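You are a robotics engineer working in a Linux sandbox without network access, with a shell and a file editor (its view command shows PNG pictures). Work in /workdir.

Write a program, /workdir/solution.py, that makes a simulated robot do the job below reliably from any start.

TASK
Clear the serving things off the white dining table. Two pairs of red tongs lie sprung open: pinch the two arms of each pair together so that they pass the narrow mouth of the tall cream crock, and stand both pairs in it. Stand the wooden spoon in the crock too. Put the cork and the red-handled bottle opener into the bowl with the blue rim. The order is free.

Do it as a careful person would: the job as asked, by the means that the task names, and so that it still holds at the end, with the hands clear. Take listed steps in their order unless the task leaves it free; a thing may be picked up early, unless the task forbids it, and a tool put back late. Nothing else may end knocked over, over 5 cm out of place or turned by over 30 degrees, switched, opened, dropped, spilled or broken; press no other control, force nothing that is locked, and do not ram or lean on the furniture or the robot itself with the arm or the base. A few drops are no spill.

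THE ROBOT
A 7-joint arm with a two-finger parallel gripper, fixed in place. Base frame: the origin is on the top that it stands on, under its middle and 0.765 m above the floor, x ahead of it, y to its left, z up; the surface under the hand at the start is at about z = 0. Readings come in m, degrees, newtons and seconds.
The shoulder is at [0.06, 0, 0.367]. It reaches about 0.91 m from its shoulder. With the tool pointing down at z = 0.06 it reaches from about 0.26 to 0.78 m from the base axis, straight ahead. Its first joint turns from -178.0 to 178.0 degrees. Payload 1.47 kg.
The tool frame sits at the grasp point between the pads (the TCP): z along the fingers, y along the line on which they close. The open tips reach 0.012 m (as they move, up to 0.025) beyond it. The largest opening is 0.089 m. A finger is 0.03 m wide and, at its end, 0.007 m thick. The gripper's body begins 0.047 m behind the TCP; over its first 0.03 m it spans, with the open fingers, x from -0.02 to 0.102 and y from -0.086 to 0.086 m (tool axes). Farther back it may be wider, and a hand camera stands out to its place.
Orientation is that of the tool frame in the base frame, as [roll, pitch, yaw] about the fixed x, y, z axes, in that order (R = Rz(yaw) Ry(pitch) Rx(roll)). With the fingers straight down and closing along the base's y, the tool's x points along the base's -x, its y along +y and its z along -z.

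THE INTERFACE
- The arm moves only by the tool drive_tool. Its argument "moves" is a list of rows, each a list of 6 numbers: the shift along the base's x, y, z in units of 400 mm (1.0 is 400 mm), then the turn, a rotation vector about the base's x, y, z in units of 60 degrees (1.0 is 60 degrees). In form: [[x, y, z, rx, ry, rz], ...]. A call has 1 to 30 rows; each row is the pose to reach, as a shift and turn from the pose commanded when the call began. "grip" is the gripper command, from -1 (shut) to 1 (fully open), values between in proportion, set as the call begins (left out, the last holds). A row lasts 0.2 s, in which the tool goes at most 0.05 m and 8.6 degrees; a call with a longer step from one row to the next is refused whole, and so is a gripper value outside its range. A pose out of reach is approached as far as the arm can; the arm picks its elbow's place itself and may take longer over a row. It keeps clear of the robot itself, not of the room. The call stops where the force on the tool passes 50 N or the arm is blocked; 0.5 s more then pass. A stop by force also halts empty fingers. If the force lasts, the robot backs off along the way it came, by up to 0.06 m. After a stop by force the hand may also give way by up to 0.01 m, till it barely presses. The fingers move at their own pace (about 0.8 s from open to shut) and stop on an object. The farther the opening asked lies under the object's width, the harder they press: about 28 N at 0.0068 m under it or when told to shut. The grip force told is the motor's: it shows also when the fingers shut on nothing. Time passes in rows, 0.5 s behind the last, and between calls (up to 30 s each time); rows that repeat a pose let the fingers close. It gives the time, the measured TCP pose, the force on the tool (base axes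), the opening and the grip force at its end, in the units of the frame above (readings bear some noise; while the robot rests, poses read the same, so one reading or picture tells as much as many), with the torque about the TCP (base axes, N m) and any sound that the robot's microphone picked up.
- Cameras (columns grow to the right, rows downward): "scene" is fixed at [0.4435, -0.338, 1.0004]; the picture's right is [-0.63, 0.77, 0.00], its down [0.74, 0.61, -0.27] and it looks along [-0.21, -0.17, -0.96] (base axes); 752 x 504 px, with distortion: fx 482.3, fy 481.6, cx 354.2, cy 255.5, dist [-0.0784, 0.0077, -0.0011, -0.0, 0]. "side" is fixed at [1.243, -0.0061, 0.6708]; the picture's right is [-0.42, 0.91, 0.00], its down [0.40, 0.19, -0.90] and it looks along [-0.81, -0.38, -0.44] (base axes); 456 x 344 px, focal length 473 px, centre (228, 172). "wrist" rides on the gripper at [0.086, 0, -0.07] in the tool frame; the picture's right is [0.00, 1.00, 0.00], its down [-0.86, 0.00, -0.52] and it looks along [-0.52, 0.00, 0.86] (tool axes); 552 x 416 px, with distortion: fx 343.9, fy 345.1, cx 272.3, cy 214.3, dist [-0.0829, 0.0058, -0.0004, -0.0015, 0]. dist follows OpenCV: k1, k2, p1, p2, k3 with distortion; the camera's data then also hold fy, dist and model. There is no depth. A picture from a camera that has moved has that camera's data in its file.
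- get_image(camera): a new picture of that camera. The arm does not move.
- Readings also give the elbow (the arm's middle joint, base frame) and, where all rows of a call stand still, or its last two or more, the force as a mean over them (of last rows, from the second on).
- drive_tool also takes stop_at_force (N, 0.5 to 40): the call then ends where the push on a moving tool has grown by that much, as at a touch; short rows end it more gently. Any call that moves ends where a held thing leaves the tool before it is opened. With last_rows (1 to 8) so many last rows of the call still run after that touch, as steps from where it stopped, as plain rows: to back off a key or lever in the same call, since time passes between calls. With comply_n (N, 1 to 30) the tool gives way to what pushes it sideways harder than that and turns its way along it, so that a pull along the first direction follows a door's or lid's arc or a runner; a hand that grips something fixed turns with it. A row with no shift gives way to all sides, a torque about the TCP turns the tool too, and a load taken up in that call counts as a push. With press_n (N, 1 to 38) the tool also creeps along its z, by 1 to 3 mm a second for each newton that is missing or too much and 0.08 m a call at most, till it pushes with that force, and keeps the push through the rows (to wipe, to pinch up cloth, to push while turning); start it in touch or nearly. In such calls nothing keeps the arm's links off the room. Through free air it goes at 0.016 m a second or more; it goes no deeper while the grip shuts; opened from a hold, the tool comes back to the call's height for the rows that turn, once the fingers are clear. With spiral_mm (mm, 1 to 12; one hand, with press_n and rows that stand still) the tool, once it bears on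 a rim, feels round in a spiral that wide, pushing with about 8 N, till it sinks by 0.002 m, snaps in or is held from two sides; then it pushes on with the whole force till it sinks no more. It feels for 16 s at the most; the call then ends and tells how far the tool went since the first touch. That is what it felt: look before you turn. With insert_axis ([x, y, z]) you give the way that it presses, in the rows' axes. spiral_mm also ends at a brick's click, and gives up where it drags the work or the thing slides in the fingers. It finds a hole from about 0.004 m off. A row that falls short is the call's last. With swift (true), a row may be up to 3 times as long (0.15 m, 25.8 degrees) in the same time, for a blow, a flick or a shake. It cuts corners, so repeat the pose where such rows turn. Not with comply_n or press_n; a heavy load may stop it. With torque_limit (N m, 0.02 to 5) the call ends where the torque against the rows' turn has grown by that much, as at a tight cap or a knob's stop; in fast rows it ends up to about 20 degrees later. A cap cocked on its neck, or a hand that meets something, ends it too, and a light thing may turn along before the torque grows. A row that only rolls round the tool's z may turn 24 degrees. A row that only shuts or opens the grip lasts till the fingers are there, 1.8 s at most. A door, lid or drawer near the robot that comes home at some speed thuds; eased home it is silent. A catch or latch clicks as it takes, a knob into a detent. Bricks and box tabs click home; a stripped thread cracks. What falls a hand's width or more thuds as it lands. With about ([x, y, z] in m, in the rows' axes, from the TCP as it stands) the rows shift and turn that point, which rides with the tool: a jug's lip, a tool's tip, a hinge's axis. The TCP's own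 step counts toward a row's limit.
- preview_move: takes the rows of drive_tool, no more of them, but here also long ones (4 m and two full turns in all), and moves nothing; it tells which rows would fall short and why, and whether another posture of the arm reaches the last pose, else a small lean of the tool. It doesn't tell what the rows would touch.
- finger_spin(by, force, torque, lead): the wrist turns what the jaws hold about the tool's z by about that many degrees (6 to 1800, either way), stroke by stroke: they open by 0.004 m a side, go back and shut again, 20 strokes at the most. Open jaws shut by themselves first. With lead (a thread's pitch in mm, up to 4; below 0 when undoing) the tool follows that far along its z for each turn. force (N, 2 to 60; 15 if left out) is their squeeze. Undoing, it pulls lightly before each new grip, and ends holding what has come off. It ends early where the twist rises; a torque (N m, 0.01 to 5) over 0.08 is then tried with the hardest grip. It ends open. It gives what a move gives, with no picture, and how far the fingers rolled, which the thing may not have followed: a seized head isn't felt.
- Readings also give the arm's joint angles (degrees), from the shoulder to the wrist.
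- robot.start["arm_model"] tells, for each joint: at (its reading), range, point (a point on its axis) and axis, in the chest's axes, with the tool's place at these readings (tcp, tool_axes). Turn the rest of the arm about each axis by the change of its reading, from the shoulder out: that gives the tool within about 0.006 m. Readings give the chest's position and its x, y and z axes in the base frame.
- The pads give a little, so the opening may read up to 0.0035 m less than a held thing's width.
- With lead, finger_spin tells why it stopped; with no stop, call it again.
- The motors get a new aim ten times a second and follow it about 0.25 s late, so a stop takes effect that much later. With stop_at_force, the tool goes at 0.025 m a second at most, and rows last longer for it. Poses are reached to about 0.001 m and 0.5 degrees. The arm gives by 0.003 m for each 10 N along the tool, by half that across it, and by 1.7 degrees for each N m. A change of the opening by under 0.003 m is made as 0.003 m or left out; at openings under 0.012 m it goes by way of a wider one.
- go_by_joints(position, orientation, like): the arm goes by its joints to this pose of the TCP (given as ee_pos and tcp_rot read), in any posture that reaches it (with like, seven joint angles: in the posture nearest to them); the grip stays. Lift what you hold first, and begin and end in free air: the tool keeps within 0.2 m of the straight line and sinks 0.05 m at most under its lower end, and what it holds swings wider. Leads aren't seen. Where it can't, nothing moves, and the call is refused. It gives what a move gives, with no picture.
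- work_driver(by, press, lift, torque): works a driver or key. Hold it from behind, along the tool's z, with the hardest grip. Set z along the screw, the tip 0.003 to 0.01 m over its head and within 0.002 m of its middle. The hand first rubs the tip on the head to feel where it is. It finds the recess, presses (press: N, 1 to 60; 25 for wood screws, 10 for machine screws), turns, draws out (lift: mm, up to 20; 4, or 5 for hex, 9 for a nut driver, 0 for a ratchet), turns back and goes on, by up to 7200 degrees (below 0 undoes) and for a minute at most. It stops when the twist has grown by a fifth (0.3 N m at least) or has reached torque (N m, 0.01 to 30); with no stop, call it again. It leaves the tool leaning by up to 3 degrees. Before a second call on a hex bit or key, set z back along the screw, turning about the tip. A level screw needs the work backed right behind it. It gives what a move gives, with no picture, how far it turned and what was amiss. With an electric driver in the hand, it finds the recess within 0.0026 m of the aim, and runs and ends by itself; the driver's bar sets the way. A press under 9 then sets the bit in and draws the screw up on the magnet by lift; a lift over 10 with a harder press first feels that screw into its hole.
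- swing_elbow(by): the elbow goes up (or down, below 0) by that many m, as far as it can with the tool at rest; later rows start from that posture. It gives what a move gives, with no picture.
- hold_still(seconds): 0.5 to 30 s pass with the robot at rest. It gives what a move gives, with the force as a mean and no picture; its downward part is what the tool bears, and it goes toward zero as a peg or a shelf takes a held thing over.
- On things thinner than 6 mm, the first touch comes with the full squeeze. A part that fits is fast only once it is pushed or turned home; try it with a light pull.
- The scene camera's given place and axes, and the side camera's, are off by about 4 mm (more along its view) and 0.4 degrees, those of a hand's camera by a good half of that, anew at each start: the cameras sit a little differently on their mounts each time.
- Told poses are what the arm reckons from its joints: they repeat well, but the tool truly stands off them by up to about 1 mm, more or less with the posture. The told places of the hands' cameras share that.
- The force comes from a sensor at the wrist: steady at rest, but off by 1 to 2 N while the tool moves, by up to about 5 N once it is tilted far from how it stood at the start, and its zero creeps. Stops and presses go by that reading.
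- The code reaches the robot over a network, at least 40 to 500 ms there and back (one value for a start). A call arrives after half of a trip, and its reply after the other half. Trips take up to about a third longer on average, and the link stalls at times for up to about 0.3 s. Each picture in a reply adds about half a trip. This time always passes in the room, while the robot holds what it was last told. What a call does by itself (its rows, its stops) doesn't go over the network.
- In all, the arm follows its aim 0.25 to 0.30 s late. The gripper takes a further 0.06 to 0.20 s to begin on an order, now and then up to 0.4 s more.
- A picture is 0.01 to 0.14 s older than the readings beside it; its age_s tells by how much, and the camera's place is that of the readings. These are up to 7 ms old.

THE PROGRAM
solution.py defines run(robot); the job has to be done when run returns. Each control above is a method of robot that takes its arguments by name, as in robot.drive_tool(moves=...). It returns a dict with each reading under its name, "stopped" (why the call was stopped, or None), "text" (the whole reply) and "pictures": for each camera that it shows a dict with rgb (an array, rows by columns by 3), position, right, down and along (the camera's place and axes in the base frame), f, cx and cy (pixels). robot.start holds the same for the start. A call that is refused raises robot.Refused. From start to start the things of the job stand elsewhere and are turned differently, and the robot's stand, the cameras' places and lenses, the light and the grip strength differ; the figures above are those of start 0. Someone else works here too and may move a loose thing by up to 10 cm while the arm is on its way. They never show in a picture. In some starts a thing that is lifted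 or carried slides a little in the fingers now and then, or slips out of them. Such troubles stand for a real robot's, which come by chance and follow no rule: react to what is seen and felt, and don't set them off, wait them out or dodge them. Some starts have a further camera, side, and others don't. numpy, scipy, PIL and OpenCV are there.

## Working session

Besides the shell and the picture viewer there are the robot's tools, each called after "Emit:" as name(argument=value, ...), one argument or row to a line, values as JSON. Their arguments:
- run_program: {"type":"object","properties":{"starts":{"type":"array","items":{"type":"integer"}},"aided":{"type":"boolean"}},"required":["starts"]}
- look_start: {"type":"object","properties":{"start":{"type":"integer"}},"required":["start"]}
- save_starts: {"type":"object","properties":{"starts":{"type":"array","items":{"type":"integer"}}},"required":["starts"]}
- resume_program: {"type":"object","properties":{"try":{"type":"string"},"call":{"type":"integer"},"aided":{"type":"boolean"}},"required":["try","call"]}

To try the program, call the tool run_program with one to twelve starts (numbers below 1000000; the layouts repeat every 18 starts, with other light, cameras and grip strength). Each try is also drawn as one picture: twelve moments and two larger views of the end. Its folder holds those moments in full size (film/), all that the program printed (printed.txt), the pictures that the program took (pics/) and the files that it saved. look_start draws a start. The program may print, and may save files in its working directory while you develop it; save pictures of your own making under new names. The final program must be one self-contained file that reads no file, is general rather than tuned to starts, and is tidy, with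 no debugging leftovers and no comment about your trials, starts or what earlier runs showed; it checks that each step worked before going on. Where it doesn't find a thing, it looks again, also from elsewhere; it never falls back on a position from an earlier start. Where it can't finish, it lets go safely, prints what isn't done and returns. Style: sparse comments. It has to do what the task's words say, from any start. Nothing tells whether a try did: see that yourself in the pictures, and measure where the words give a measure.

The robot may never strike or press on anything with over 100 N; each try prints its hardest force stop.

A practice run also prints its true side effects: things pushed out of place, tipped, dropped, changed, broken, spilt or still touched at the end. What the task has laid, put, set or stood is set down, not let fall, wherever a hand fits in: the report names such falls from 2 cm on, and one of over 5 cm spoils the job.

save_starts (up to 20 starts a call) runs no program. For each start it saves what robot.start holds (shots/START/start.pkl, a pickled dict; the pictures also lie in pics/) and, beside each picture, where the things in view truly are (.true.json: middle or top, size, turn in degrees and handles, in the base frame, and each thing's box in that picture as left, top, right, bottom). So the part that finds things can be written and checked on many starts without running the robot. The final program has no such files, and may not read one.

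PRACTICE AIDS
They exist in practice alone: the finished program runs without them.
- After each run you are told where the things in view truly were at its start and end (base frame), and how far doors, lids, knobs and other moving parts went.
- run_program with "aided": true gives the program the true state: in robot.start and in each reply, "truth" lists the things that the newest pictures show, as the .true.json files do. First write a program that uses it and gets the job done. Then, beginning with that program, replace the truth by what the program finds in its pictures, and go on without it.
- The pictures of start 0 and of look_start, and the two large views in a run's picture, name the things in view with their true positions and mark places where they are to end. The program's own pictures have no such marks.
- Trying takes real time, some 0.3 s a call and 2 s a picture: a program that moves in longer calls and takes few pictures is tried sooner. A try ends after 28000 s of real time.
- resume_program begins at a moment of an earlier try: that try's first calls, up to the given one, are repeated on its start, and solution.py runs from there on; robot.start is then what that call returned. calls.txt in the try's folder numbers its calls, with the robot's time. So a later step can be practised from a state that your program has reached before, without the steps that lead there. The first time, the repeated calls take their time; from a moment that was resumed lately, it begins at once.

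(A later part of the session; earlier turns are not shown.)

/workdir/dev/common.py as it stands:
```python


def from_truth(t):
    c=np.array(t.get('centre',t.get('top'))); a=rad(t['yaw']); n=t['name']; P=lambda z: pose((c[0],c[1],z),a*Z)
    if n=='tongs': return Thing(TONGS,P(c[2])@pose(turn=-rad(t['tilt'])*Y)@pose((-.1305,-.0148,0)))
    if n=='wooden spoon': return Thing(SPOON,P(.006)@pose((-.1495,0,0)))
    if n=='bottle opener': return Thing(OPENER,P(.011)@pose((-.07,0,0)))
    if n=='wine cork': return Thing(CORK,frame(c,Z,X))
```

View /workdir/v/ends.jpg

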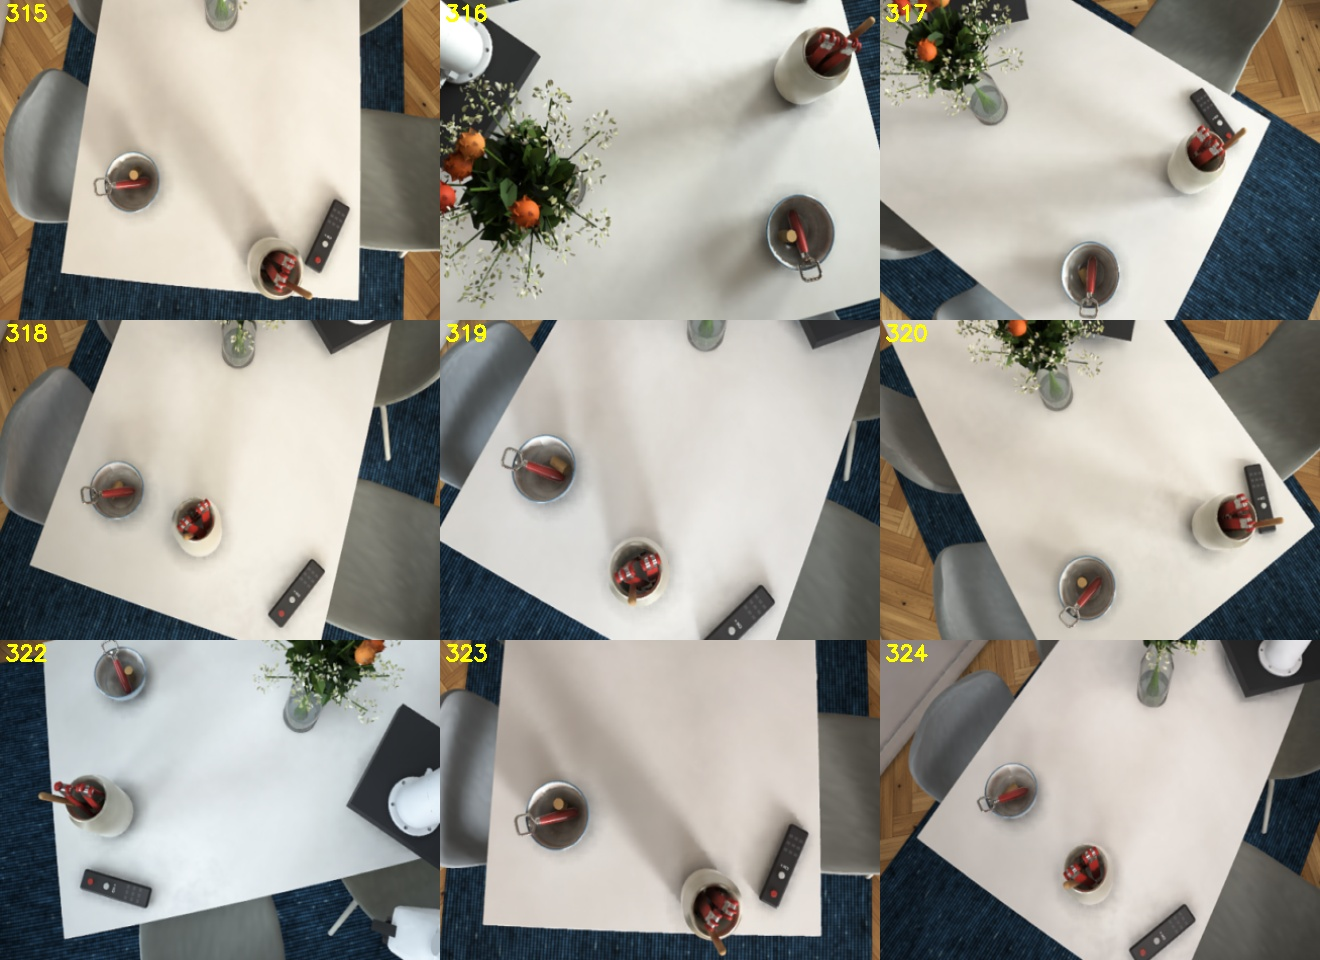

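View /workdir/v/c313.jpg

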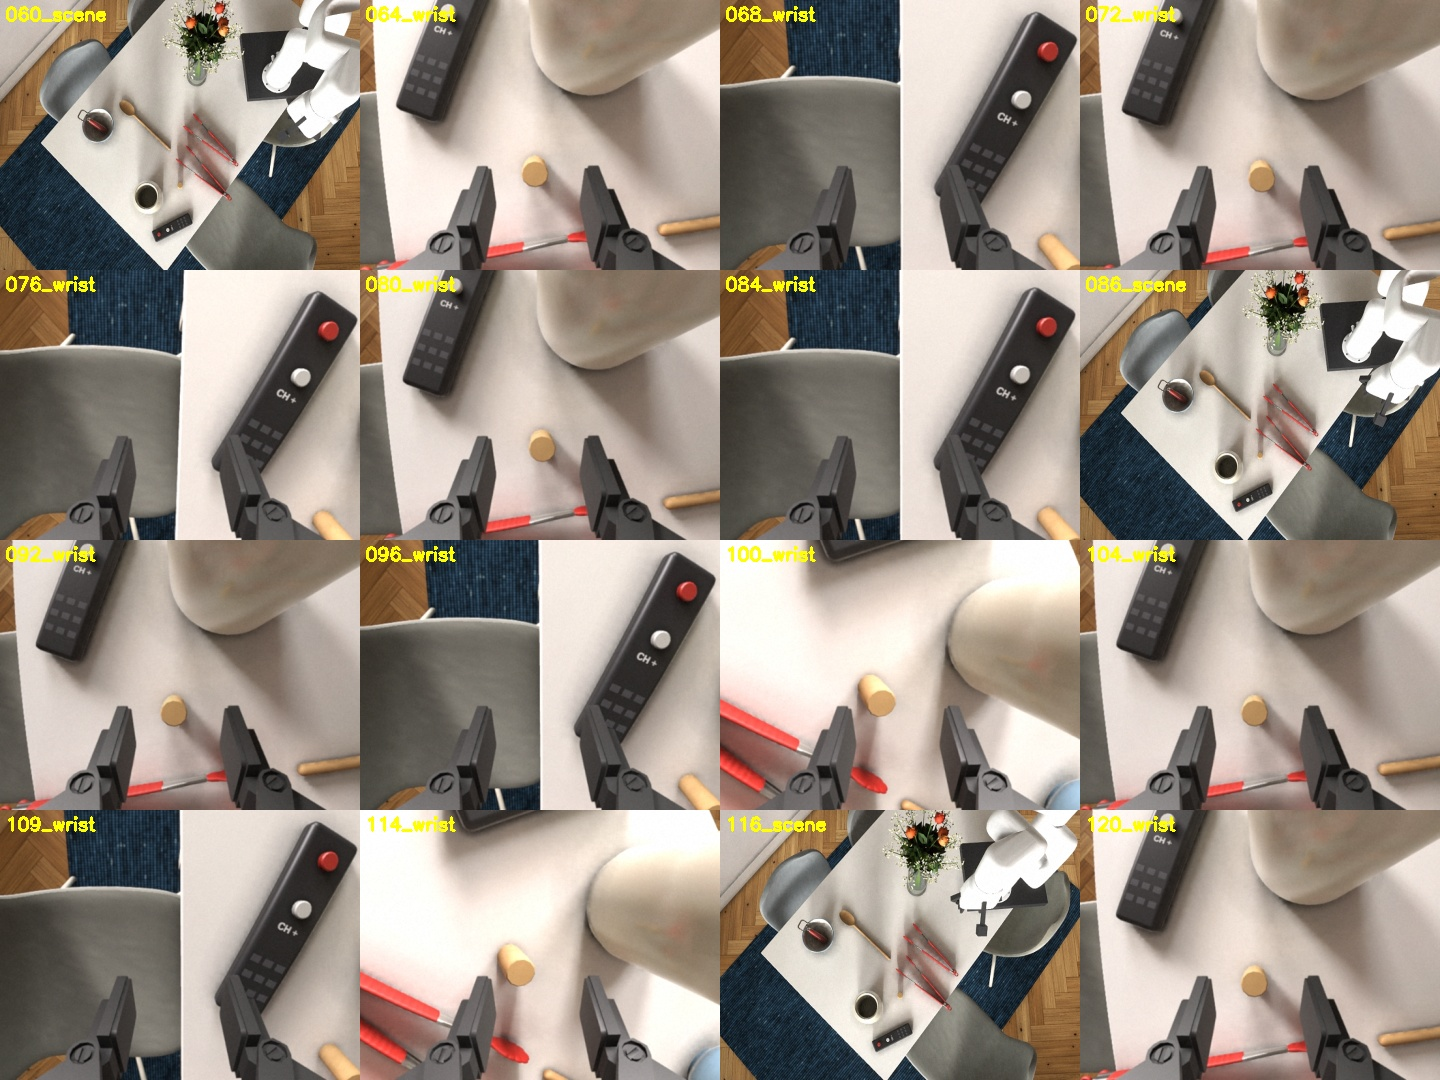

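```bash
cd /workdir && sed -n 255,345p src/40_job.py; grep -n "cork\|Cork" src/*.py; cat dev/h.py | head -80
```

```text
        def accept(track):
            onward = self.plan_bowl if kind in FOR_BOWL else self.plan_crock
            return (room.hand_gap(track, hand_for(track)).min() >= 0
                    and (not final or possible(onward, kind, grip_of(thing, track[-1]))))

        return self.choose(room, ways, hand, accept)

    def refind(self, view, thing):
        world, kind = self.world, thing.kind
        seen, quality, free = settle(world.open_table(view, thing), thing, 0.008)
        if kind is CORK or thing.on_edge or quality * free < kind.sure:
            seen = (world.spot_thing(view, kind, Chart(thing.middle[:2], 0.3, 0.002), thing, quality * free - 0.03)
                    or (seen if quality > 0.8 * kind.sure and free > 0.3 else None))
        if seen is None:
            world.mistakes.append((kind, thing.middle[:2]))
            raise Trouble("it is not where it was seen")
        world.note(seen, thing)
        return seen

    def take(self, thing, final, track, q):
        """Picks the thing up; tells whether this grip can take it straight to its place."""
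        for _ in range(6):
            if track is None:
                plan = final and possible(self.plan_grip, thing, True)
                final, (track, q) = bool(plan), plan or self.plan_grip(thing, False)
            if q is not None:
                opening = widths(thing.kind, grip_of(thing, track[-1]))[1]
                self.go(q, opening)
            above = self.wrist_view()
            before, thing = thing, self.refind(above, thing)
            track, q = followed(track, before, thing), None
            if track is None or not self.clear(self.world.room(thing), track, gripping(opening), 0.002):
                track = None
                continue
            self.move(track[[0, -1]], 0.025, 6)
            if between_pads(above, self.world.open_table(self.wrist_view(), thing), thing, spot(track[-1], 0.01 * Z)):
                self.lift(thing, track[0])
                return final
            self.move(track[:1], 0.06)
        raise Trouble("it does not stay where it was seen")

    def lift(self, thing, above):
        kind, grip = thing.kind, grip_of(thing, self.driver.tool)
        width, opening = widths(kind, grip)
        self.driver.grip(0)
        if not 0.6 * kind.held_width < self.driver.opening < 1.3 * width:
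            self.missed_grips += 1
            self.driver.grip(opening)
            raise Trouble("the fingers did not close on it")
        self.held, self.missed_grips = Held(kind, grip), 0
        self.as_taken = Thing(kind, self.held_at()), grip
        self.world.taken_up(thing)
        self.move([above], 0.06)

    # ------------------------------------------------------------ setting down

    def release(self, opening):
        self.driver.grip(opening)
        self.note_empty_hand()

    def note_empty_hand(self):
        self.world.let_go(Thing(self.held.kind, self.held_at()))
        self.held = None

    def set_down(self, tool, beyond):
        """Lowers the held thing to this pose of the tool or a little beyond; tells how far short it came to rest."""
        if not self.feel([raised(tool, 0.012)], 0.025, 3.5):
            self.feel([raised(tool, -beyond)], 0.008, 2.5)
        return self.driver.tool[2, 3] - tool[2, 3]

    def bowl_task(self, kind):
        """A function that gives the room, the ways into the bowl and the hand for a grip."""
        world = self.world
        if BOWL_LIP not in world.vessels:
            raise NoWay("the bowl was not found")
        room, hand = world.room(emptied=BOWL_LIP), gripping(kind.held_width + BOWL_RELEASE)
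        taken = np.vstack([np.zeros((0, 3)), *world.laid.values(), *world.bumps])
        return lambda grip: (room, into_bowl(kind, grip, world.bowl, taken), hand)

    def plan_bowl(self, kind, grip):
        return self.choose(*self.bowl_task(kind)(grip))

    def lay_in_bowl(self):
        kind, world = self.held.kind, self.world
        for leeway in (0.012, 0.012, 0.012, 0.018, 0.028):
            track, q = self.plan_bowl(*self.held)
            self.go(q)
            planned = world.bowl
            moved = self.find_vessel(self.wrist_view(), BOWL_LIP)
            track = shifted(track, np.r_[world.bowl - planned, 0])
src/10_base.py:1:"""Clears the table: tongs and spoon into the crock, cork and bottle opener into the bowl."""
src/25_things.py:89:CORK = Kind("cork", 1, 0.42, Shape("wood", [rod(-0.022, 0.0115, 0.022, 0.0115)], []),
src/35_plan.py:33:def cork_grips(thing, bearings, heights, lowest):
src/35_plan.py:34:    """Tool poses, with prices, that come to the cork from these directions."""
src/35_plan.py:66:    """Ways to take the thing. Those that are not final only serve to lay it elsewhere; a cork is taken by its ends."""
src/35_plan.py:69:        tools = cork_grips(thing, rad(np.arange(0, 360, 10)), (0, 0.015), 0.009)
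src/35_plan.py:71:        tools = cork_grips(thing, np.arctan2(y, x) + rad(np.r_[30:151:10, 210:331:10]), (0,), 0.002)
src/35_plan.py:79:    """The thing's pose in the tool once the pads have centred it; a cork's y axis is laid along the tool's."""
"""Dev harness: loads the modules and the saved pictures."""
import sys,glob,json,pickle,os,time
sys.path.insert(0,'/workdir/dev')
from mont import mont
from u import load
for f in sorted(glob.glob('/workdir/src/*.py')): exec(compile(open(f).read(),f,'exec'))
exec(open('/workdir/dev/common.py').read())
np.set_printoptions(precision=4,suppress=True,linewidth=170)
STARTS=[s for s in range(18) if s!=9]
def start(s): return pickle.load(open(f'/workdir/shots/{s}/start.pkl','rb'))
def truth(s):
    out=[]
    for c in ('scene','side','wrist'):
        p=f'/workdir/shots/{s}/pics/000_{c}.true.json'
        if os.path.exists(p):
            j=json.load(open(p)); j=j if isinstance(j,list) else j.get('things',j)
            for t in j:
                key=lambda t:(t['name'],tuple(t.get('centre',t.get('top',[0]))))
                if key(t) not in map(key,out): out.append(t)
    return out
def world(s):
    tr=truth(s); N={t['name']:t for t in tr}
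    things=[x for x in map(from_truth,[t for t in tr if 'yaw' in t and 'tilt' in t]) if x]
    crock=np.array(N['crock']['top'][:2] if 'crock' in N else N['utensil crock']['centre'][:2]); bowl=np.array(N['breakfast bowl']['centre'][:2])
    bq=bowl+(np.array([-.191,.446]) if s!=3 else pose(turn=rad(45)*Z)[:2,:2]@[-.191,.446])
    return things,crock,bowl,bq
def mkview(st,cam,arm=None):
    arm=arm or Arm(st); c,r,_=arm.spheres(arm.frames(rad(st['joint angles'])),hand_spheres(st['grip_width']))
    if cam=='wrist': c,r=c[len(LINKS)+len(PALM):],r[len(LINKS)+len(PALM):]
    else: c=np.r_[c,[(.06,0,z) for z in (.13,.19,.25)]]; r=np.r_[r,[.07]*3]
    return View(st['pictures'][cam],c,r,cam=='wrist')
def camT(p):
    C=np.eye(4); C[:3]=np.c_[p['right'],p['down'],p['along'],p['position']]; return C
def mount(s):
    st=start(s%18); tool=pose(st['ee_pos'],Rotation.from_euler('xyz',st['tcp_rot'],degrees=True).as_rotvec()); return inv(tool)@camT(st['pictures']['wrist'])
def wview(f,s,opening):
    p=load(f); tool=camT(p)@inv(mount(s)); u,_,vt=np.linalg.svd(tool[:3,:3]); tool[:3,:3]=u@vt; h=hand_spheres(opening)[len(PALM):]
    return View(p,carry(tool,h[:,:3]),h[:,3],True),tool,p['rgb'][...,::-1].copy()
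def draw(im,v,parts,T,col=(0,255,0)):
    c,_=cv2.findContours(v.silhouette(parts,T),cv2.RETR_LIST,cv2.CHAIN_APPROX_NONE); cv2.drawContours(im,c,-1,col,1)
def zoom(im,v,shape,T,box,z,col=(0,255,0)):
    x0,y0,x1,y1=box; im=cv2.resize(im[y0:y1,x0:x1],None,fx=z,fy=z,interpolation=cv2.INTER_CUBIC)
    P,N=v.outline(shape,T)
    for p,n in zip(v.pixels(carry(T,P))[1:],N[1:]):
        c=(p-(x0,y0)+.5)*z-.5; t=np.array([-n[1],n[0]])/2*z; cv2.line(im,tuple(np.round(c-t).astype(int)),tuple(np.round(c+t).astype(int)),col,1)
    return im
class FakeRobot:
    class Refused(Exception): pass
    def __init__(s,st): s.start=st
def fakejob(s):
    st=start(s); j=Job(FakeRobot(st)); v=mkview(st,'scene'); j.scene=v; j.world=w=World(v); th,cr,bo,bq=world(s)
    w.survey(v); w.loose=th; w.vessels={CROCK_LIP:cr,BOWL_LIP:bo}; w.bouquet=bq
    j.driver.reading=dict(st); setq(j,PARKED); return j
def setq(j,q):
    T=j.arm.tool_at(q); j.driver.reading.update({'joint angles':np.degrees(q),'ee_pos':T[:3,3],'tcp_rot':Rotation.from_matrix(T[:3,:3]).as_euler('xyz',degrees=True)})
```

```bash
cd /workdir && cat src/38_world.py
```

```text
# ---------------------------------------------------------------- what is where

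KINDS = (TONGS, SPOON, OPENER, CORK)
FOR_BOWL = (OPENER, CORK)
CONTENTS = revolve([(0.045, CROCK_RIM), (0.075, 0.31), (0, 0.31)], 0.012)
REACH = 0.95


class World:
    def __init__(self, view):
        self.chart = Chart(view.place[:2] - view.axes[2, :2] * view.place[2] / view.axes[2, 2], 0.75, 0.003)
        self.table = find_table(view, self.chart)
        self.bouquet = find_bouquet(view, self.chart)[0]
        self.vessels = {}
        self.loose, self.stood, self.laid = [], [], {}
        self.clutter = np.zeros((0, 3))
        self.mistakes, self.bumps, self.upset = [], [], set()

    @property
    def crock(self):
        return self.vessels[CROCK_LIP]

    @property
    def bowl(self):
        return self.vessels[BOWL_LIP]

    def lying(self, kind):
        return [thing for thing in self.loose if thing.kind is kind]

    def unplaced(self, kind):
        return kind.count - self.stood.count(kind) - (kind in self.laid)

    def taken_up(self, thing):
        """Notes that the thing is off the table; so it was in no vessel, whatever had been believed."""
        kind = thing.kind
        if not self.unplaced(kind):
            self.laid.pop(kind) if kind in FOR_BOWL else self.stood.remove(kind)
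        self.loose.remove(thing)

    def let_go(self, thing):
        """Notes that the thing stands in the crock if it left the hand with its tip in there."""
        tip = spot(thing.at, thing.kind.tip * X)
        if thing.kind not in FOR_BOWL and CROCK_LIP in self.vessels:
            self.stood += [thing.kind] * bool(tip[2] < CROCK_RIM and norm(tip[:2] - self.crock) < 0.06)

    def doubt(self, kind):
        """Notes that a step with this kind went wrong; what was in the bowl then has to be seen there again."""
        self.upset.add(kind)
        if kind in FOR_BOWL:
            self.laid = {}

    @contextlib.contextmanager
    def crock_at(self, xy):
        real, self.vessels[CROCK_LIP] = self.crock, xy
        yield
        self.vessels[CROCK_LIP] = real

    def vessel_clouds(self, emptied=None, without=None):
        contents = {CROCK_LIP: [CONTENTS] * bool(self.stood), BOWL_LIP: list(self.laid.values())}
        return [np.vstack([wall] + contents[rim] * (rim is not emptied)) + (*self.vessels[rim], 0)
                for rim, wall in ((CROCK_LIP, CROCK), (BOWL_LIP, BOWL)) if rim in self.vessels and rim is not without]

    def room(self, without=None, emptied=None):
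        """The obstacles, but for one thing or vessel, or for what is in one vessel."""
        things = [thing.cloud for thing in self.loose if thing is not without]
        return Room(self.bouquet, self.vessel_clouds(emptied, without) + things + [self.clutter])

    def on_table(self, xy, margin=0.0):
        return ((depth_in(self.table, xy) > margin) & (norm(xy, axis=-1) < REACH)
                & (norm(xy - self.bouquet, axis=-1) > VASE_RADIUS + margin)
                & (norm(np.maximum(np.maximum(STAND[0, :2] - xy, xy - STAND[1, :2]), 0), axis=-1) > max(margin, 0)))

    def past_fixtures(self, view):
        flowers = view.balls(np.array([(*self.bouquet, z) for z in (0.04, 0.11, 0.18, 0.32)]), (0.045,) * 3 + (0.11,))
        return view.without(flowers | view.silhouette([np.array(list(itertools.product(*STAND.T)))], np.eye(4)))

    def open_table(self, view, skip=None):
        """The view without all that is known to stand in it."""
        view = self.past_fixtures(view).without(view.silhouette(self.vessel_clouds(), np.eye(4)))
        for thing in self.loose:
            view = view if thing is skip else view.without(thing.mask(view))
        return view

    def spot_vessel(self, view, rim, anywhere=False):
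        """Notes where the view shows the vessel, near its last place if it is still there; tells whether it does."""
        view = self.past_fixtures(view)
        known = self.vessels.get(rim)
        areas = [(self.chart.middle, 0.6)] if anywhere or known is None else [(known, 0.02), (known, 0.16)]
        fits = [find_rim(view, rim, *area, lambda xy: self.on_table(xy, 0.04)) for area in areas]
        xy, score, _ = max(zip(fits, (0.05, 0)), key=lambda pair: pair[0][1] + pair[1])[0]
        if score > rim.sure:
            self.vessels[rim] = xy
        return score > rim.sure

    def spot_thing(self, view, kind, chart, skip=None, to_beat=0):
        def allowed(xy):
            fresh = [norm(xy - place, axis=-1) > 0.025 for mistaken, place in self.mistakes if mistaken is kind]
            return np.all([self.on_table(xy, 0.003 if kind is CORK else -0.015), *fresh], 0)

        # A kind is expected in its usual rest until a step with it has gone wrong.
        view, doubt = self.open_table(view, skip), -0.02 if kind in self.upset else 0.06
        rests = kind.rests if kind in self.upset or kind is CORK else kind.rests[:1]
        finds = [(thing, quality - doubt * rank) for rank, rest in enumerate(rests)
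                 for thing, quality in search(view, kind, rest, chart, allowed)]
        return max([(None, max(kind.sure, to_beat)), *finds], key=lambda find: find[1])[0]

    def note(self, thing, former=None):
        self.loose = [other for other in self.loose if other is not former] + [thing]
        if former is None:
            self.clutter = self.clutter[cKDTree(thing.cloud[:, :2]).query(self.clutter[:, :2])[0] > 0.025]

    def spot_in_bowl(self, view, kind):
        """Notes where the thing's colour shows in the bowl; tells whether it does."""
        chart = Chart(self.bowl, 0.06, 0.002)
        pixels = chart.pixels(view, 0.03)
        inside = sample(view.balls([np.r_[self.bowl, 0.05]], [0.062]) * view.seen, pixels)
        colour = np.uint8(sample(view.layers[kind.shape.colour], pixels) * inside > 0.6)
        xy = chart.xy[cv2.morphologyEx(colour, cv2.MORPH_OPEN, disc(2)) > 0]
        if len(xy) > 25:
            points = np.c_[xy, np.full(len(xy), 0.03)][::4]
            points = carry(leaning_opener(view, self.bowl), kind.cloud) if kind is OPENER else points
            self.laid[kind] = points - (*self.bowl, 0)
        return len(xy) > 25

    def survey(self, view):
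        """Takes stock from a view of the whole table; tells which vessels it does not show."""
        self.table = cv2.convexHull(np.r_[self.table, find_table(view, self.chart)])[:, 0]
        bouquet, visible = find_bouquet(view, self.chart)
        if visible > 0.6:
            self.bouquet = bouquet
        lost = [rim for rim in (CROCK_LIP, BOWL_LIP) if not self.spot_vessel(view, rim)]
        self.loose = []
        for kind in KINDS:
            if kind in FOR_BOWL and BOWL_LIP not in lost and self.spot_in_bowl(view, kind):
                continue
            for _ in range(kind.count):
                thing = self.spot_thing(view, kind, self.chart)
                if thing is None:
                    break
                self.loose.append(thing)
        self.clutter = find_clutter(self.open_table(view), self.chart, self.table)
        return lost
```

```bash
cd /workdir && cat src/30_vision.py; sed -n 60,130p src/25_things.py
```

```text
# ---------------------------------------------------------------- pictures

def ramp(value, low, high):
    return np.clip((value - low) / (high - low), 0, 1).astype(np.float32)


def blur(layer, sigma):
    return cv2.GaussianBlur(layer, (0, 0), sigma)


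def disc(radius):
    return cv2.getStructuringElement(cv2.MORPH_ELLIPSE, (2 * int(radius) + 1,) * 2)


def sample(layer, pixels):
    rows = pixels.reshape(-1, pixels.shape[-2], 2)
    return cv2.remap(layer, rows, None, cv2.INTER_LINEAR).reshape(pixels.shape[:-1] + layer.shape[2:])


class View:
    """A picture with its camera, its colours weighed against white, and what the robot leaves visible."""

    def __init__(self, picture, centres, radii, on_hand):
        self.place = np.array(picture["position"])
        self.axes = np.array([picture[name] for name in ("right", "down", "along")])
        self.focal = np.array([picture["f"], picture.get("fy", picture["f"])])
        self.centre = np.array([picture["cx"], picture["cy"]])
        self.lens = picture.get("dist", np.zeros(5))
        rgb = np.asarray(picture["rgb"], np.float32)
        self.shape = rgb.shape[:2]
        pale = rgb[np.ptp(rgb, axis=2) <= max(0.25 * rgb.mean(), np.percentile(np.ptp(rgb, axis=2), 10))]
        white = np.median(pale[pale.sum(1) >= np.percentile(pale.sum(1), 60)], 0) + 1
        r, g, b = blur(np.float32(rgb / white), 0.6).transpose(2, 0, 1)
        self.light = (r + g + b) / 3
        warm, yellow = (r - g) / (r + g + 0.05), (g - b) / (g + b + 0.05)
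        red = ramp(warm - 0.65 * np.maximum(yellow, 0), 0.05, 0.22)
        self.layers = {"red": red, "wood": ramp(np.minimum(yellow / 0.21, warm / 0.13), 0.35, 0.75) * (1 - red),
                       "leaf": ramp(np.minimum(-warm, yellow), 0.015, 0.05), "blue": (b - r) / (b + r + 0.1),
                       "tint": np.hypot(warm, yellow), "shade": np.log(g + 0.05)}
        self.layers["plain"] = ramp(self.light, 0.25, 0.4) * ramp(-self.layers["tint"], -0.14, -0.09)
        self.layers["pale"] = ramp(-np.abs(warm), -0.14, -0.09)
        self.layers["grain"] = blur(np.abs(self.layers["shade"] - blur(self.layers["shade"], 2.5)), 1)
        hidden = self.balls(centres, radii + (0.004 if on_hand else 0.012)) > 0
        if on_hand:
            hidden &= (self.light < 0.5) & (red + self.layers["wood"] < 0.3)
        self.seen = (~hidden).astype(np.float32)
        self._slopes = {}

    def without(self, mask):
        view = copy.copy(self)
        view.seen = self.seen * (cv2.dilate(mask, disc(3)) == 0)
        return view

    def pixels(self, P):
        x, y, z = np.moveaxis((P - self.place) @ self.axes.T, -1, 0)
        x, y = x / np.maximum(z, 1e-4), y / np.maximum(z, 1e-4)
        r = np.minimum(x * x + y * y, 2.5)
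        k1, k2, p1, p2, k3 = self.lens
        gain = 1 + r * (k1 + r * (k2 + r * k3))
        lens = np.stack([x * (gain + 2 * p1 * y + 2 * p2 * x) + p2 * r,
                         y * (gain + 2 * p1 * y + 2 * p2 * x) + p1 * r], -1)
        return np.where(z[..., None] > 0.005, np.clip(lens * self.focal + self.centre, -9000, 9000), -9000).astype("f")

    def balls(self, centres, radii):
        mask = np.zeros(self.shape, np.uint8)
        for centre, radius in zip(centres, radii):
            if (centre - self.place) @ self.axes[2] > radius + 0.005:
                rim = carry(frame(centre, centre - self.place, self.axes[0]), circle(radius, 0, 14)[:, [2, 0, 1]])
                cv2.fillConvexPoly(mask, cv2.convexHull(np.round(self.pixels(rim)).astype(np.int32)), 1)
        return mask

    def in_front(self, parts, T):
        """The parts without their corners that lie behind the camera or far outside the picture."""
        parts = [part[np.abs(self.pixels(carry(T, part))).max(1) < 2000] for part in parts]
        return [part for part in parts if len(part) > 2]

    def silhouette(self, parts, T, screens=()):
        """The pixels that convex parts cover, but for those where a screen stands in front."""
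        mask = np.zeros(self.shape, np.uint8)
        shapes = [(carry(T, part), value) for value, group in enumerate((screens, parts))
                  for part in self.in_front(group, T)]
        for points, value in sorted(shapes, key=lambda shape: -norm(shape[0].mean(0) - self.place)):
            corners = np.round(self.pixels(points) * 8).astype(np.int32)
            cv2.fillConvexPoly(mask, cv2.convexHull(corners), value, shift=3)
        return mask

    def outline(self, shape, T):
        """Points on the outline of the coloured parts, and the outward normals there, as long as their share."""
        points, normals = [np.zeros((1, 3))], [np.zeros((1, 2))]
        for part in self.in_front(shape.coloured, T):
            corners = self.pixels(carry(T, part))
            hull = cv2.convexHull(corners, returnPoints=False).ravel()
            for i, j in zip(hull, np.roll(hull, -1)):
                along = corners[j] - corners[i]
                count = int(norm(along) / 7) + 1
                points.append(np.linspace(part[i], part[j], 2 * count + 1)[1::2])
                normals.append(np.tile([along[1], -along[0]], (count, 1)) / count)
        points, normals = np.concatenate(points), np.concatenate(normals)
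        mask = self.silhouette(shape.coloured, T, shape.steel).astype("f")
        inner, outer = (sample(mask, (self.pixels(carry(T, points)) + step * unit(normals + 1e-9)).astype("f"))
                        for step in (-0.7, 2))
        free = (inner > 0.3) & (outer < 0.5)
        free[0] = True
        return points[free], normals[free].astype("f")

    def slope(self, colour, sigma):
        if (colour, sigma) not in self._slopes:
            down, right = np.gradient(blur(self.layers[colour], sigma))
            self._slopes[colour, sigma] = np.dstack([right, down]) * 2.5 * sigma
        return self._slopes[colour, sigma]

    def mean(self, layer, mask):
        return np.sum(self.layers[layer] * self.seen * mask) / (np.sum(self.seen * mask) + 3)

    def match(self, shape, T, strict=1.0):
        """How well the colour fills the thing's silhouette and no more, and which share of it is visible."""
        inside = self.silhouette(shape.coloured, T, shape.steel)
        band = cv2.dilate(inside, disc(6)) - cv2.dilate(inside, disc(2))
        within, around = self.mean(shape.colour, inside), self.mean(shape.colour, band)
        points = np.concatenate([np.linspace(part.min(0), part.max(0), 2 + int(np.ptp(part[:, 0]) / 0.01))
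                                 for part in shape.coloured])
        return within - strict * around, sample(self.seen, self.pixels(carry(T, points))).mean()


class Chart:
    """A square map of a level plane."""

    def __init__(self, middle, reach, cell):
        self.middle, self.cell = middle, cell
        steps = np.arange(-reach, reach + cell / 2, cell)
        self.xy = np.stack(np.meshgrid(steps, steps), -1) + middle

    def pixels(self, view, height):
        return view.pixels(np.dstack([self.xy, np.full(self.xy.shape[:2], height)]))

    def peaks(self, score, count, apart):
        """The best places, with their rows and columns."""
        score = score.copy()
        for _ in range(count):
            index = np.unravel_index(score.argmax(), score.shape)
            yield self.xy[index], index
            score[norm(self.xy - self.xy[index], axis=-1) < apart] = -9


# ---------------------------------------------------------------- finding things

def nudges(T, pivot, moves, amounts):
    """T after small moves (rows of shift and turn) about the pivot, one result for each row of amounts."""
    twists = amounts @ moves
    M = np.tile(np.eye(4), (len(amounts), 1, 1))
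    M[:, :3, :3] = Rotation.from_rotvec(twists[:, 3:]).as_matrix()
    M[:, :3, 3] = twists[:, :3] + pivot - M[:, :3, :3] @ pivot
    return M @ T


def fit(views, shape, T, pivot, moves, coarse):
    """The pose near T whose outline lies best on the colour's edges; moves are the likely errors."""
    rng = np.random.default_rng(0)
    moves = np.array(moves)
    mean, spread = np.zeros(len(moves)), np.eye(len(moves))
    for sigma, count in ((coarse, 700), (coarse / 2, 250), (1.2, 160), (1.2, 120)):
        best = nudges(T, pivot, moves, mean[None])[0]
        outlines = [view.outline(shape, best) for view in views]
        for _ in range(4):
            amounts = rng.multivariate_normal(mean, spread, count)
            poses = nudges(T, pivot, moves, amounts)
            score = -0.002 * (amounts ** 2).sum(1)
            for view, (points, normals) in zip(views, outlines):
                slopes = sample(view.slope(shape.colour, sigma), view.pixels(carry(poses, points)))
                score -= (slopes * normals).sum((1, 2)) / (norm(normals, axis=1).sum() + 1)
            elite = amounts[np.argsort(-score)[:max(count // 12, 14)]]
            mean, spread = elite.mean(0), 1.6 * np.cov(elite.T) + 1e-5 * np.eye(len(moves))
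    return nudges(T, pivot, moves, mean[None])[0]


def sliding(shift, turn):
    return [np.r_[shift * X, 0, 0, 0], np.r_[shift * Y, 0, 0, 0], np.r_[0, 0, 0, turn * Z]]


def head_first(view, thing):
    """The opener, turned round if its steel head shows at the handle's other end."""
    grain = view.layers["grain"] * cv2.erode(view.seen, disc(4))
    both = [thing.at, thing.at @ pose(0.088 * X, np.pi * Z)]
    heads = [view.silhouette(OPENER.shape.steel[1:], T) for T in both]
    ahead, behind = (np.sum(grain * head) / (head.sum() + 1) for head in heads)
    return Thing(OPENER, both[int(behind > ahead + 0.012)])


def settle(view, thing, shift):
    """The thing where it fits best on the table nearby, how well it fits there, and how freely it shows."""
    kind = thing.kind
    thing = head_first(view, thing) if kind is OPENER else thing
    coarse = np.clip(shift * view.focal[0] / norm(thing.middle - view.place), 3, 10)
    moves = sliding(shift, min(shift / (kind.tip - kind.balance), 0.3))
    thing = Thing(kind, fit([view], kind.shape, thing.at, thing.middle, moves, coarse))
    quality, visible = view.match(kind.shape, thing.at)
    around = cv2.dilate(view.silhouette(kind.shape.coloured, thing.at), disc(9))
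    plain = view.without(thing.mask(view)).mean("plain", around)
    return thing, quality, min(visible / 0.7, 1) * min(plain / 0.75, 1)


def between_pads(above, close, thing, pivot):
    """Whether the thing still lies where it did before the hand came down."""
    shape = thing.kind.shape
    moves = sliding(0.003, rad(1)) + [np.r_[0.003 * Z, 0, 0, 0], np.r_[0, 0, 0, rad(1) * thing.at[:3, 1]]]
    at = fit([above, close], shape, thing.at, pivot, moves, 10.0)
    alone = fit([close], shape, at, pivot, sliding(0.004, rad(1.5)), 10.0)
    quality, visible = close.match(shape, alone)
    moved = norm(spot(alone @ inv(at), pivot) - pivot)
    return quality > 0.4 and visible > 0.25 and moved < 0.006


def in_hand(view, kind, at, pivot, wide):
    """Where a held thing fits best near the pose 'at', and how well; it may have slid and turned between the pads."""
    along, across, up = at[:3, :3].T
    # The spoon is seen nearly end on: a slide hardly shows, and a shadow on its handle can pass for its tip.
    slide, doubt = (0.0008, 0.4) if kind is SPOON else (0.005, 0)
    moves = np.array([np.r_[slide * along, 0, 0, 0], np.r_[0.003 * up, 0, 0, 0], np.r_[0, 0, 0, rad(3) * across],
                      np.r_[0.002 * across, 0, 0, 0], np.r_[0, 0, 0, rad(0.5) * up], np.r_[0, 0, 0, rad(2) * along]])
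    starts = [(0, 0, 0)]
    if wide:
        starts += [(0, 2, 0), (0, -2, 0), (2.5, 0, 0), (-2.5, 0, 0), (0, 0, 2.5), (0, 0, -2.5), (0, 0, 5), (0, 0, -5)]
    fits = []
    for (rank, shape), start in itertools.product(enumerate(kind.held_shapes), starts):
        T = fit([view], shape, nudges(at, pivot, moves[:3], np.array([start]))[0], pivot, moves, 7.0)
        past_tip = view.pixels(spot(T, kind.tip * X)) + np.float32([(0, k) for k in range(12, 50, 6)])
        odds = 0.006 * norm(start) + 0.009 * rank + doubt * sample(view.layers[shape.colour], past_tip).mean()
        fits.append((view.match(shape, T, 0.6)[0] - odds, shape, T))
    _, shape, T = max(fits, key=lambda candidate: candidate[0])
    return T, view.match(shape, T, 0.3)[0]


def inside_crock(view, kind, crock, at):
    """Whether the crock is under the hand, with its near rim in front of the held thing."""
    x, _, z = spot(inv(at), (*crock, CROCK_RIM))
    strip = [[(x, y, z + out) for y in np.linspace(-0.005, 0.005, 9)] for out in np.linspace(0.03, 0.056, 14)]
    covered = sample(view.layers[kind.shape.colour], view.pixels(carry(at, np.array(strip)))).max(1).min()
    return covered < 0.4 and find_rim(view, CROCK_LIP, crock, 0.012)[1] > 0.15


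def leaning_opener(view, bowl):
    """The pose in which the opener leans in the bowl, with its head down or up."""
    red, fits = blur(view.layers["red"], 2), []
    for side in (1, -1):
        leaning = pose((-side * 0.027, 0, 0.052), side * rad(31) * Y) @ pose(-0.07 * X)
        poses = np.array([pose((*bowl, 0), a * Z) @ leaning for a in rad(np.arange(0, 360, 6))])
        guess = poses[sample(red, view.pixels(carry(poses, np.linspace(0.005 * X, 0.085 * X, 12)))).mean(1).argmax()]
        at = fit([view], OPENER.shape, guess, spot(guess, 0.045 * X), sliding(0.008, 0.15), 6.0)
        fits.append((view.match(OPENER.shape, at)[0] - 10 * abs((inv(guess) @ at)[0, 3]), at))
    return max(fits, key=lambda pair: pair[0])[1]


def search(view, kind, rest, chart, allowed):
    """The places on the chart where a thing seems to rest in this way, each with how surely it is there."""
    height = min(spot(rest, kind.balance * X)[2], 0.015)
    layer = blur(sample(view.layers[kind.shape.colour] * view.seen, chart.pixels(view, height)), 0.8)
    half = int((max(kind.tip - kind.balance, kind.balance - kind.back) + 0.03) / chart.cell)
    poses = [pose(turn=rad(a) * Z) @ rest for a in (range(0, 180, 20) if kind is CORK else range(0, 360, 5))]
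    scores = np.empty((len(poses), *layer.shape), np.int8)
    for k, T in enumerate(poses):
        inside = np.zeros((2 * half + 1,) * 2, np.uint8)
        for part in kind.shape.coloured:
            corners = np.round((carry(T, part)[:, :2] / chart.cell + half) * 8).astype(np.int32)
            cv2.fillConvexPoly(inside, cv2.convexHull(corners), 1, shift=3)
        band = cv2.dilate(inside, disc(0.024 / chart.cell)) - cv2.dilate(inside, disc(0.01 / chart.cell))
        scores[k] = 80 * cv2.filter2D(layer, -1, np.float32(inside / inside.sum() - 1.5 * band / band.sum()))
    score = np.where(allowed(chart.xy), scores.max(0) / 80, -1)
    for xy, (row, column) in chart.peaks(score, 4, 0.03):
        if score[row, column] > 0.15:
            guess = Thing(kind, pose((*xy, 0)) @ poses[scores[:, row, column].argmax()])
            thing, quality, free = settle(view, guess, 0.007)
            if allowed(thing.middle[:2]):
                yield thing, quality * free


# A cue is a radius that is lower in the layer than the rim, by how much at best, and the cue's weight.
Rim = collections.namedtuple("Rim", "name layer height radius cues sure")
CROCK_LIP = Rim("crock", "shade", CROCK_RIM, 0.042,
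                ((0.034, 0.25, 0.3), (0.039, 0.1, 0.35), (0.0445, 0.06, 0.35)), 0.36)
BOWL_LIP = Rim("bowl", "blue", BOWL_RIM, BOWL_RADIUS, ((0.0595, 0.04, 0.6), (0.0715, 0.04, 0.4)), 0.48)


def find_rim(view, rim, middle, reach, allowed=None):
    """The middle of a vessel's rim within reach, how well it fits, and how much of the rim is visible."""
    rays = circle(1, 0, 48)[:, :2]
    for cell in (max(reach / 250, 0.0012), 0.0005):
        edge = int(0.075 / cell) + 1
        chart = Chart(middle, reach + edge * cell, cell)
        pixels = chart.pixels(view, rim.height)
        size = len(pixels) - 2 * edge

        def on_ring(layer, radius):
            return [layer[edge + j:edge + j + size, edge + i:edge + i + size]
                    for i, j in np.round(rays * radius / cell).astype(int)]

        seen = sample(view.seen, pixels) > 0.99
        pale = sample(view.layers["pale"], pixels)
        layer = blur(sample(view.layers[rim.layer], pixels), 0.6)
        score, visible = np.zeros((2, size, size), np.float32)
        for radius, full, weight in rim.cues:
            rings = [on_ring(m, r) for m in (layer, seen) for r in (rim.radius, radius)]
            for a, b, a_seen, b_seen, clean in zip(*rings, on_ring(pale, rim.radius)):
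                score += weight * np.tanh((a - b) / full) * (a_seen & b_seen) * clean
                visible += weight * (a_seen & b_seen)
        places = chart.xy[edge:-edge, edge:-edge]
        ranking = np.where(allowed(places) if allowed else True, score / np.maximum(visible, 34), -1)
        row, column = np.unravel_index(ranking.argmax(), score.shape)
        middle, reach = places[row, column], 0.005
    return middle, score[row, column] / max(visible[row, column], 18), visible[row, column] / len(rays)


def find_bouquet(view, chart):
    """The middle of the leaves and how much of them is visible."""
    pixels = chart.pixels(view, 0.31)
    seen = sample(view.seen, pixels)
    crown = disc(0.09 / chart.cell).astype("f")
    score = cv2.filter2D(seen * (sample(view.layers["leaf"], pixels) - 0.25), -1, crown / crown.sum())
    xy, index = next(chart.peaks(score, 1, 0))
    return xy, seen[norm(chart.xy - xy, axis=-1) < 0.1].mean() * (score[index] > 0.05)


def find_table(view, chart):
    """The outline of the table's visible part."""
    white = sample((view.light > 0.7) * (view.layers["tint"] < 0.07) * view.seen, chart.pixels(view, 0)) > 0.5
    white = cv2.morphologyEx(white.astype(np.uint8), cv2.MORPH_OPEN, disc(0.015 / chart.cell))
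    count, labels, stats, _ = cv2.connectedComponentsWithStats(cv2.dilate(white, disc(0.03 / chart.cell)))
    if count < 2:
        raise Trouble("the table is not in view")
    top = chart.xy[(labels == 1 + stats[1:, cv2.CC_STAT_AREA].argmax()) & (white > 0)]

    def edge(angle):
        """The longest straight end of the white in this direction, and how far out it lies."""
        out = top[::3] @ heading(angle)[:2]
        counts, steps = np.histogram(out, np.arange(np.median(out), out.max() + 0.03, 0.004))
        drops = (counts[:-3] - 3 * counts[3:]) * 3 * chart.cell ** 2 / 0.004
        return drops.max(), steps[drops.argmax() + 3]

    sides = np.arange(4) * np.pi / 2
    turn = max(rad(np.arange(0, 90, 1.0)), key=lambda a: sum(edge(a + side)[0] for side in sides))
    for angle, (length, out) in [(turn + side, edge(turn + side)) for side in sides]:
        if length > 0.15:
            top = top[top @ heading(angle)[:2] < out]
    return cv2.convexHull(top.astype("f"))[:, 0]


def find_clutter(view, chart, table):
    """Points on what lies on the table and is not known."""
    odd = sample((1 - view.layers["plain"]) * view.seen, chart.pixels(view, 0.012)) > 0.35
    odd = np.uint8(odd & (depth_in(table, chart.xy) > 0.012))
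    odd = cv2.morphologyEx(cv2.morphologyEx(odd, cv2.MORPH_CLOSE, disc(0.009 / chart.cell)),
                           cv2.MORPH_OPEN, disc(0.012 / chart.cell))
    xy = chart.xy[::2, ::2][cv2.dilate(odd, disc(1))[::2, ::2] > 0]
    return np.c_[xy, np.full(len(xy), 0.024)]


def depth_in(outline, xy):
    """How far points lie inside a convex outline."""
    sides = unit(np.roll(outline, -1, 0) - outline)
    inward = np.c_[-sides[:, 1], sides[:, 0]]
    return functools.reduce(np.minimum, (xy @ normal - corner @ normal for corner, normal in zip(outline, inward)))

def chain(*runs):
    """Spheres along x, as (from, to, radius) runs."""
    return np.array([(x, 0, 0, r, 0.0) for a, b, r in runs for x in np.linspace(a, b, int((b - a) / 0.025) + 2)])


class Kind:
    """Shape, look and handling of one kind of thing. Its x axis runs to the end that goes in first.

    Its rests are the poses in which it stays on a table, the usual one first."""

    def __init__(self, name, count, sure, shape, rests, ends, balance, widths, spheres, pinched=None):
        self.name, self.count, self.sure = name, count, sure
        self.shape, self.held_shapes = shape, pinched or [shape]
        self.cloud = fill(shape.coloured + shape.steel)
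        self.rests = [rest @ pose(-balance * X) for rest in rests]
        self.back, self.tip = ends
        self.balance = balance
        self.held_width, self.span = widths
        self.spheres = spheres


TONGS = Kind("tongs", 2, 0.52, tongs_shape(TONGS_OPEN),
             [pose(0.015 * Z), frame(0.021 * Z, X + TONGS_OPEN * Z, -Y)], (-0.022, 0.261), 0.115, (0.015, 0.052),
             chain((0, 0.25, 0.015)), [tongs_shape(spread) for spread in TONGS_PINCHED])
SPOON = Kind("wooden spoon", 1, 0.55, spoon_shape(), [pose(0.006 * Z)], (0, 0.299), 0.165, (0.012, 0.038),
             chain((0, 0.21, 0.008), (0.24, 0.275, 0.024)))
OPENER = Kind("bottle opener", 1, 0.62, opener_shape(), [pose(0.011 * Z)], (0, 0.14), 0.065, (0.021, 0.048),
              chain((0.01, 0.09, 0.011), (0.12, 0.12, 0.021)))
CORK = Kind("cork", 1, 0.42, Shape("wood", [rod(-0.022, 0.0115, 0.022, 0.0115)], []),
            [frame(0.022 * Z, Z, X), pose(0.0115 * Z)], (-0.022, 0.022), 0.0, (0.023, 0.05),
            chain((-0.011, 0.011, 0.016)))


class Thing:
    def __init__(self, kind, at):
        self.kind, self.at = kind, at

    @property
    def cloud(self):
        return carry(self.at, self.kind.cloud)

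    @property
    def middle(self):
        return spot(self.at, self.kind.balance * X)

    @property
    def on_edge(self):
        """Whether these are tongs that lie on one arm, with the other above it."""
        return self.kind is TONGS and abs(self.at[2, 2]) < 0.5

    def mask(self, view):
        return view.silhouette(self.kind.shape.coloured + self.kind.shape.steel, self.at)


def tool_on(point, along, pitch, flip, lowest):
    """The tool over a point, closing across 'along', with its z 'pitch' down from that direction.

    The pads cover the point as well as they can without the tips going under 'lowest'."""
    z = np.cos(pitch) * along - np.sin(pitch) * Z
    x = np.sin(pitch) * along + np.cos(pitch) * Z
    height = point[2] - lowest
    inside = min(FINGER_HALF, height / 2 / max(abs(x[2]), 1e-6))
    depth = min((height - inside * abs(x[2])) / -z[2], 0.014)
    place = point + (FINGER_HALF - inside) * np.sign(x[2]) * x + (depth - finger_reach(0.018)) * z
    return frame(place, flip * x, z)
```

```bash
cd /workdir && cat runs/033_start309/printed.txt; ls runs/033_start309/pics | grep png | tr '\n' ' '; cat mk.sh; cat lg.sh; cat runs/033_start313/pics/064_wrist.json
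```

```text
cork: it is not where it was seen
All done.
000_scene.png 000_side.png 000_wrist.png 002_scene.png 008_scene.png 019_wrist.png 023_wrist.png 029_scene.png 040_wrist.png 043_wrist.png 050_wrist.png 055_wrist.png 059_wrist.png 067_scene.png 071_wrist.png 074_wrist.png 076_wrist.png 079_scene.png 085_wrist.png 088_wrist.png 093_wrist.png 096_wrist.png 102_wrist.png 107_wrist.png 110_wrist.png 117_scene.png 120_wrist.png 123_wrist.png 126_wrist.png 131_wrist.png 134_wrist.png 140_wrist.png 148_scene.png 151_wrist.png 153_wrist.png 157_wrist.png 159_wrist.png 163_wrist.png 169_wrist.png 176_scene.png 184_wrist.png 187_wrist.png 190_wrist.png 192_wrist.png 196_wrist.png 204_wrist.png 211_scene.png #!/bin/sh
cd /workdir
if [ "$1" = final ]; then cat src/*.py > solution.py; else cat src/*.py dev/common.py dev/log.py $1 > solution.py; fi
python3 -m py_compile solution.py
#!/bin/sh
# key lines of a log
grep -v -E ' pic [0-9]|spot_in_bowl|-> go |peer_at|align_cam|clear_away|  lift | take |lay_in_bowl$|stand_in_crock$|  insert |in_hand q0.[6-9]|between_pads True|spot_vessel (crock|bowl) True (e\[ ?-?[0-6]\. +-?[0-6]\.\]|\[)|drive_tool grip|survey|drive_tool  stopped|find_grip|refind.*e\(-?[0-5],-?[0-5],|find_rim crock.* 0\.[3-9]. vis|find_rim bowl.* 0\.[5-9]. vis|END|withdraw|recover' /workdir/runs/$1/log.txt | sed 's/  */ /g' | cut -c1-130
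{"position": [0.4524, -0.4695, 0.226], "right": [-0.765, -0.644, 0.0035], "down": [-0.6439, 0.7648, 0.0208], "along": [-0.0161, 0.0136, -0.9998], "f": 343.9, "cx": 272.3, "cy": 214.3, "fy": 345.1, "dist": [-0.0829, 0.0058, -0.0004, -0.0015, 0], "model": "radial", "age_s": 0.044}
```

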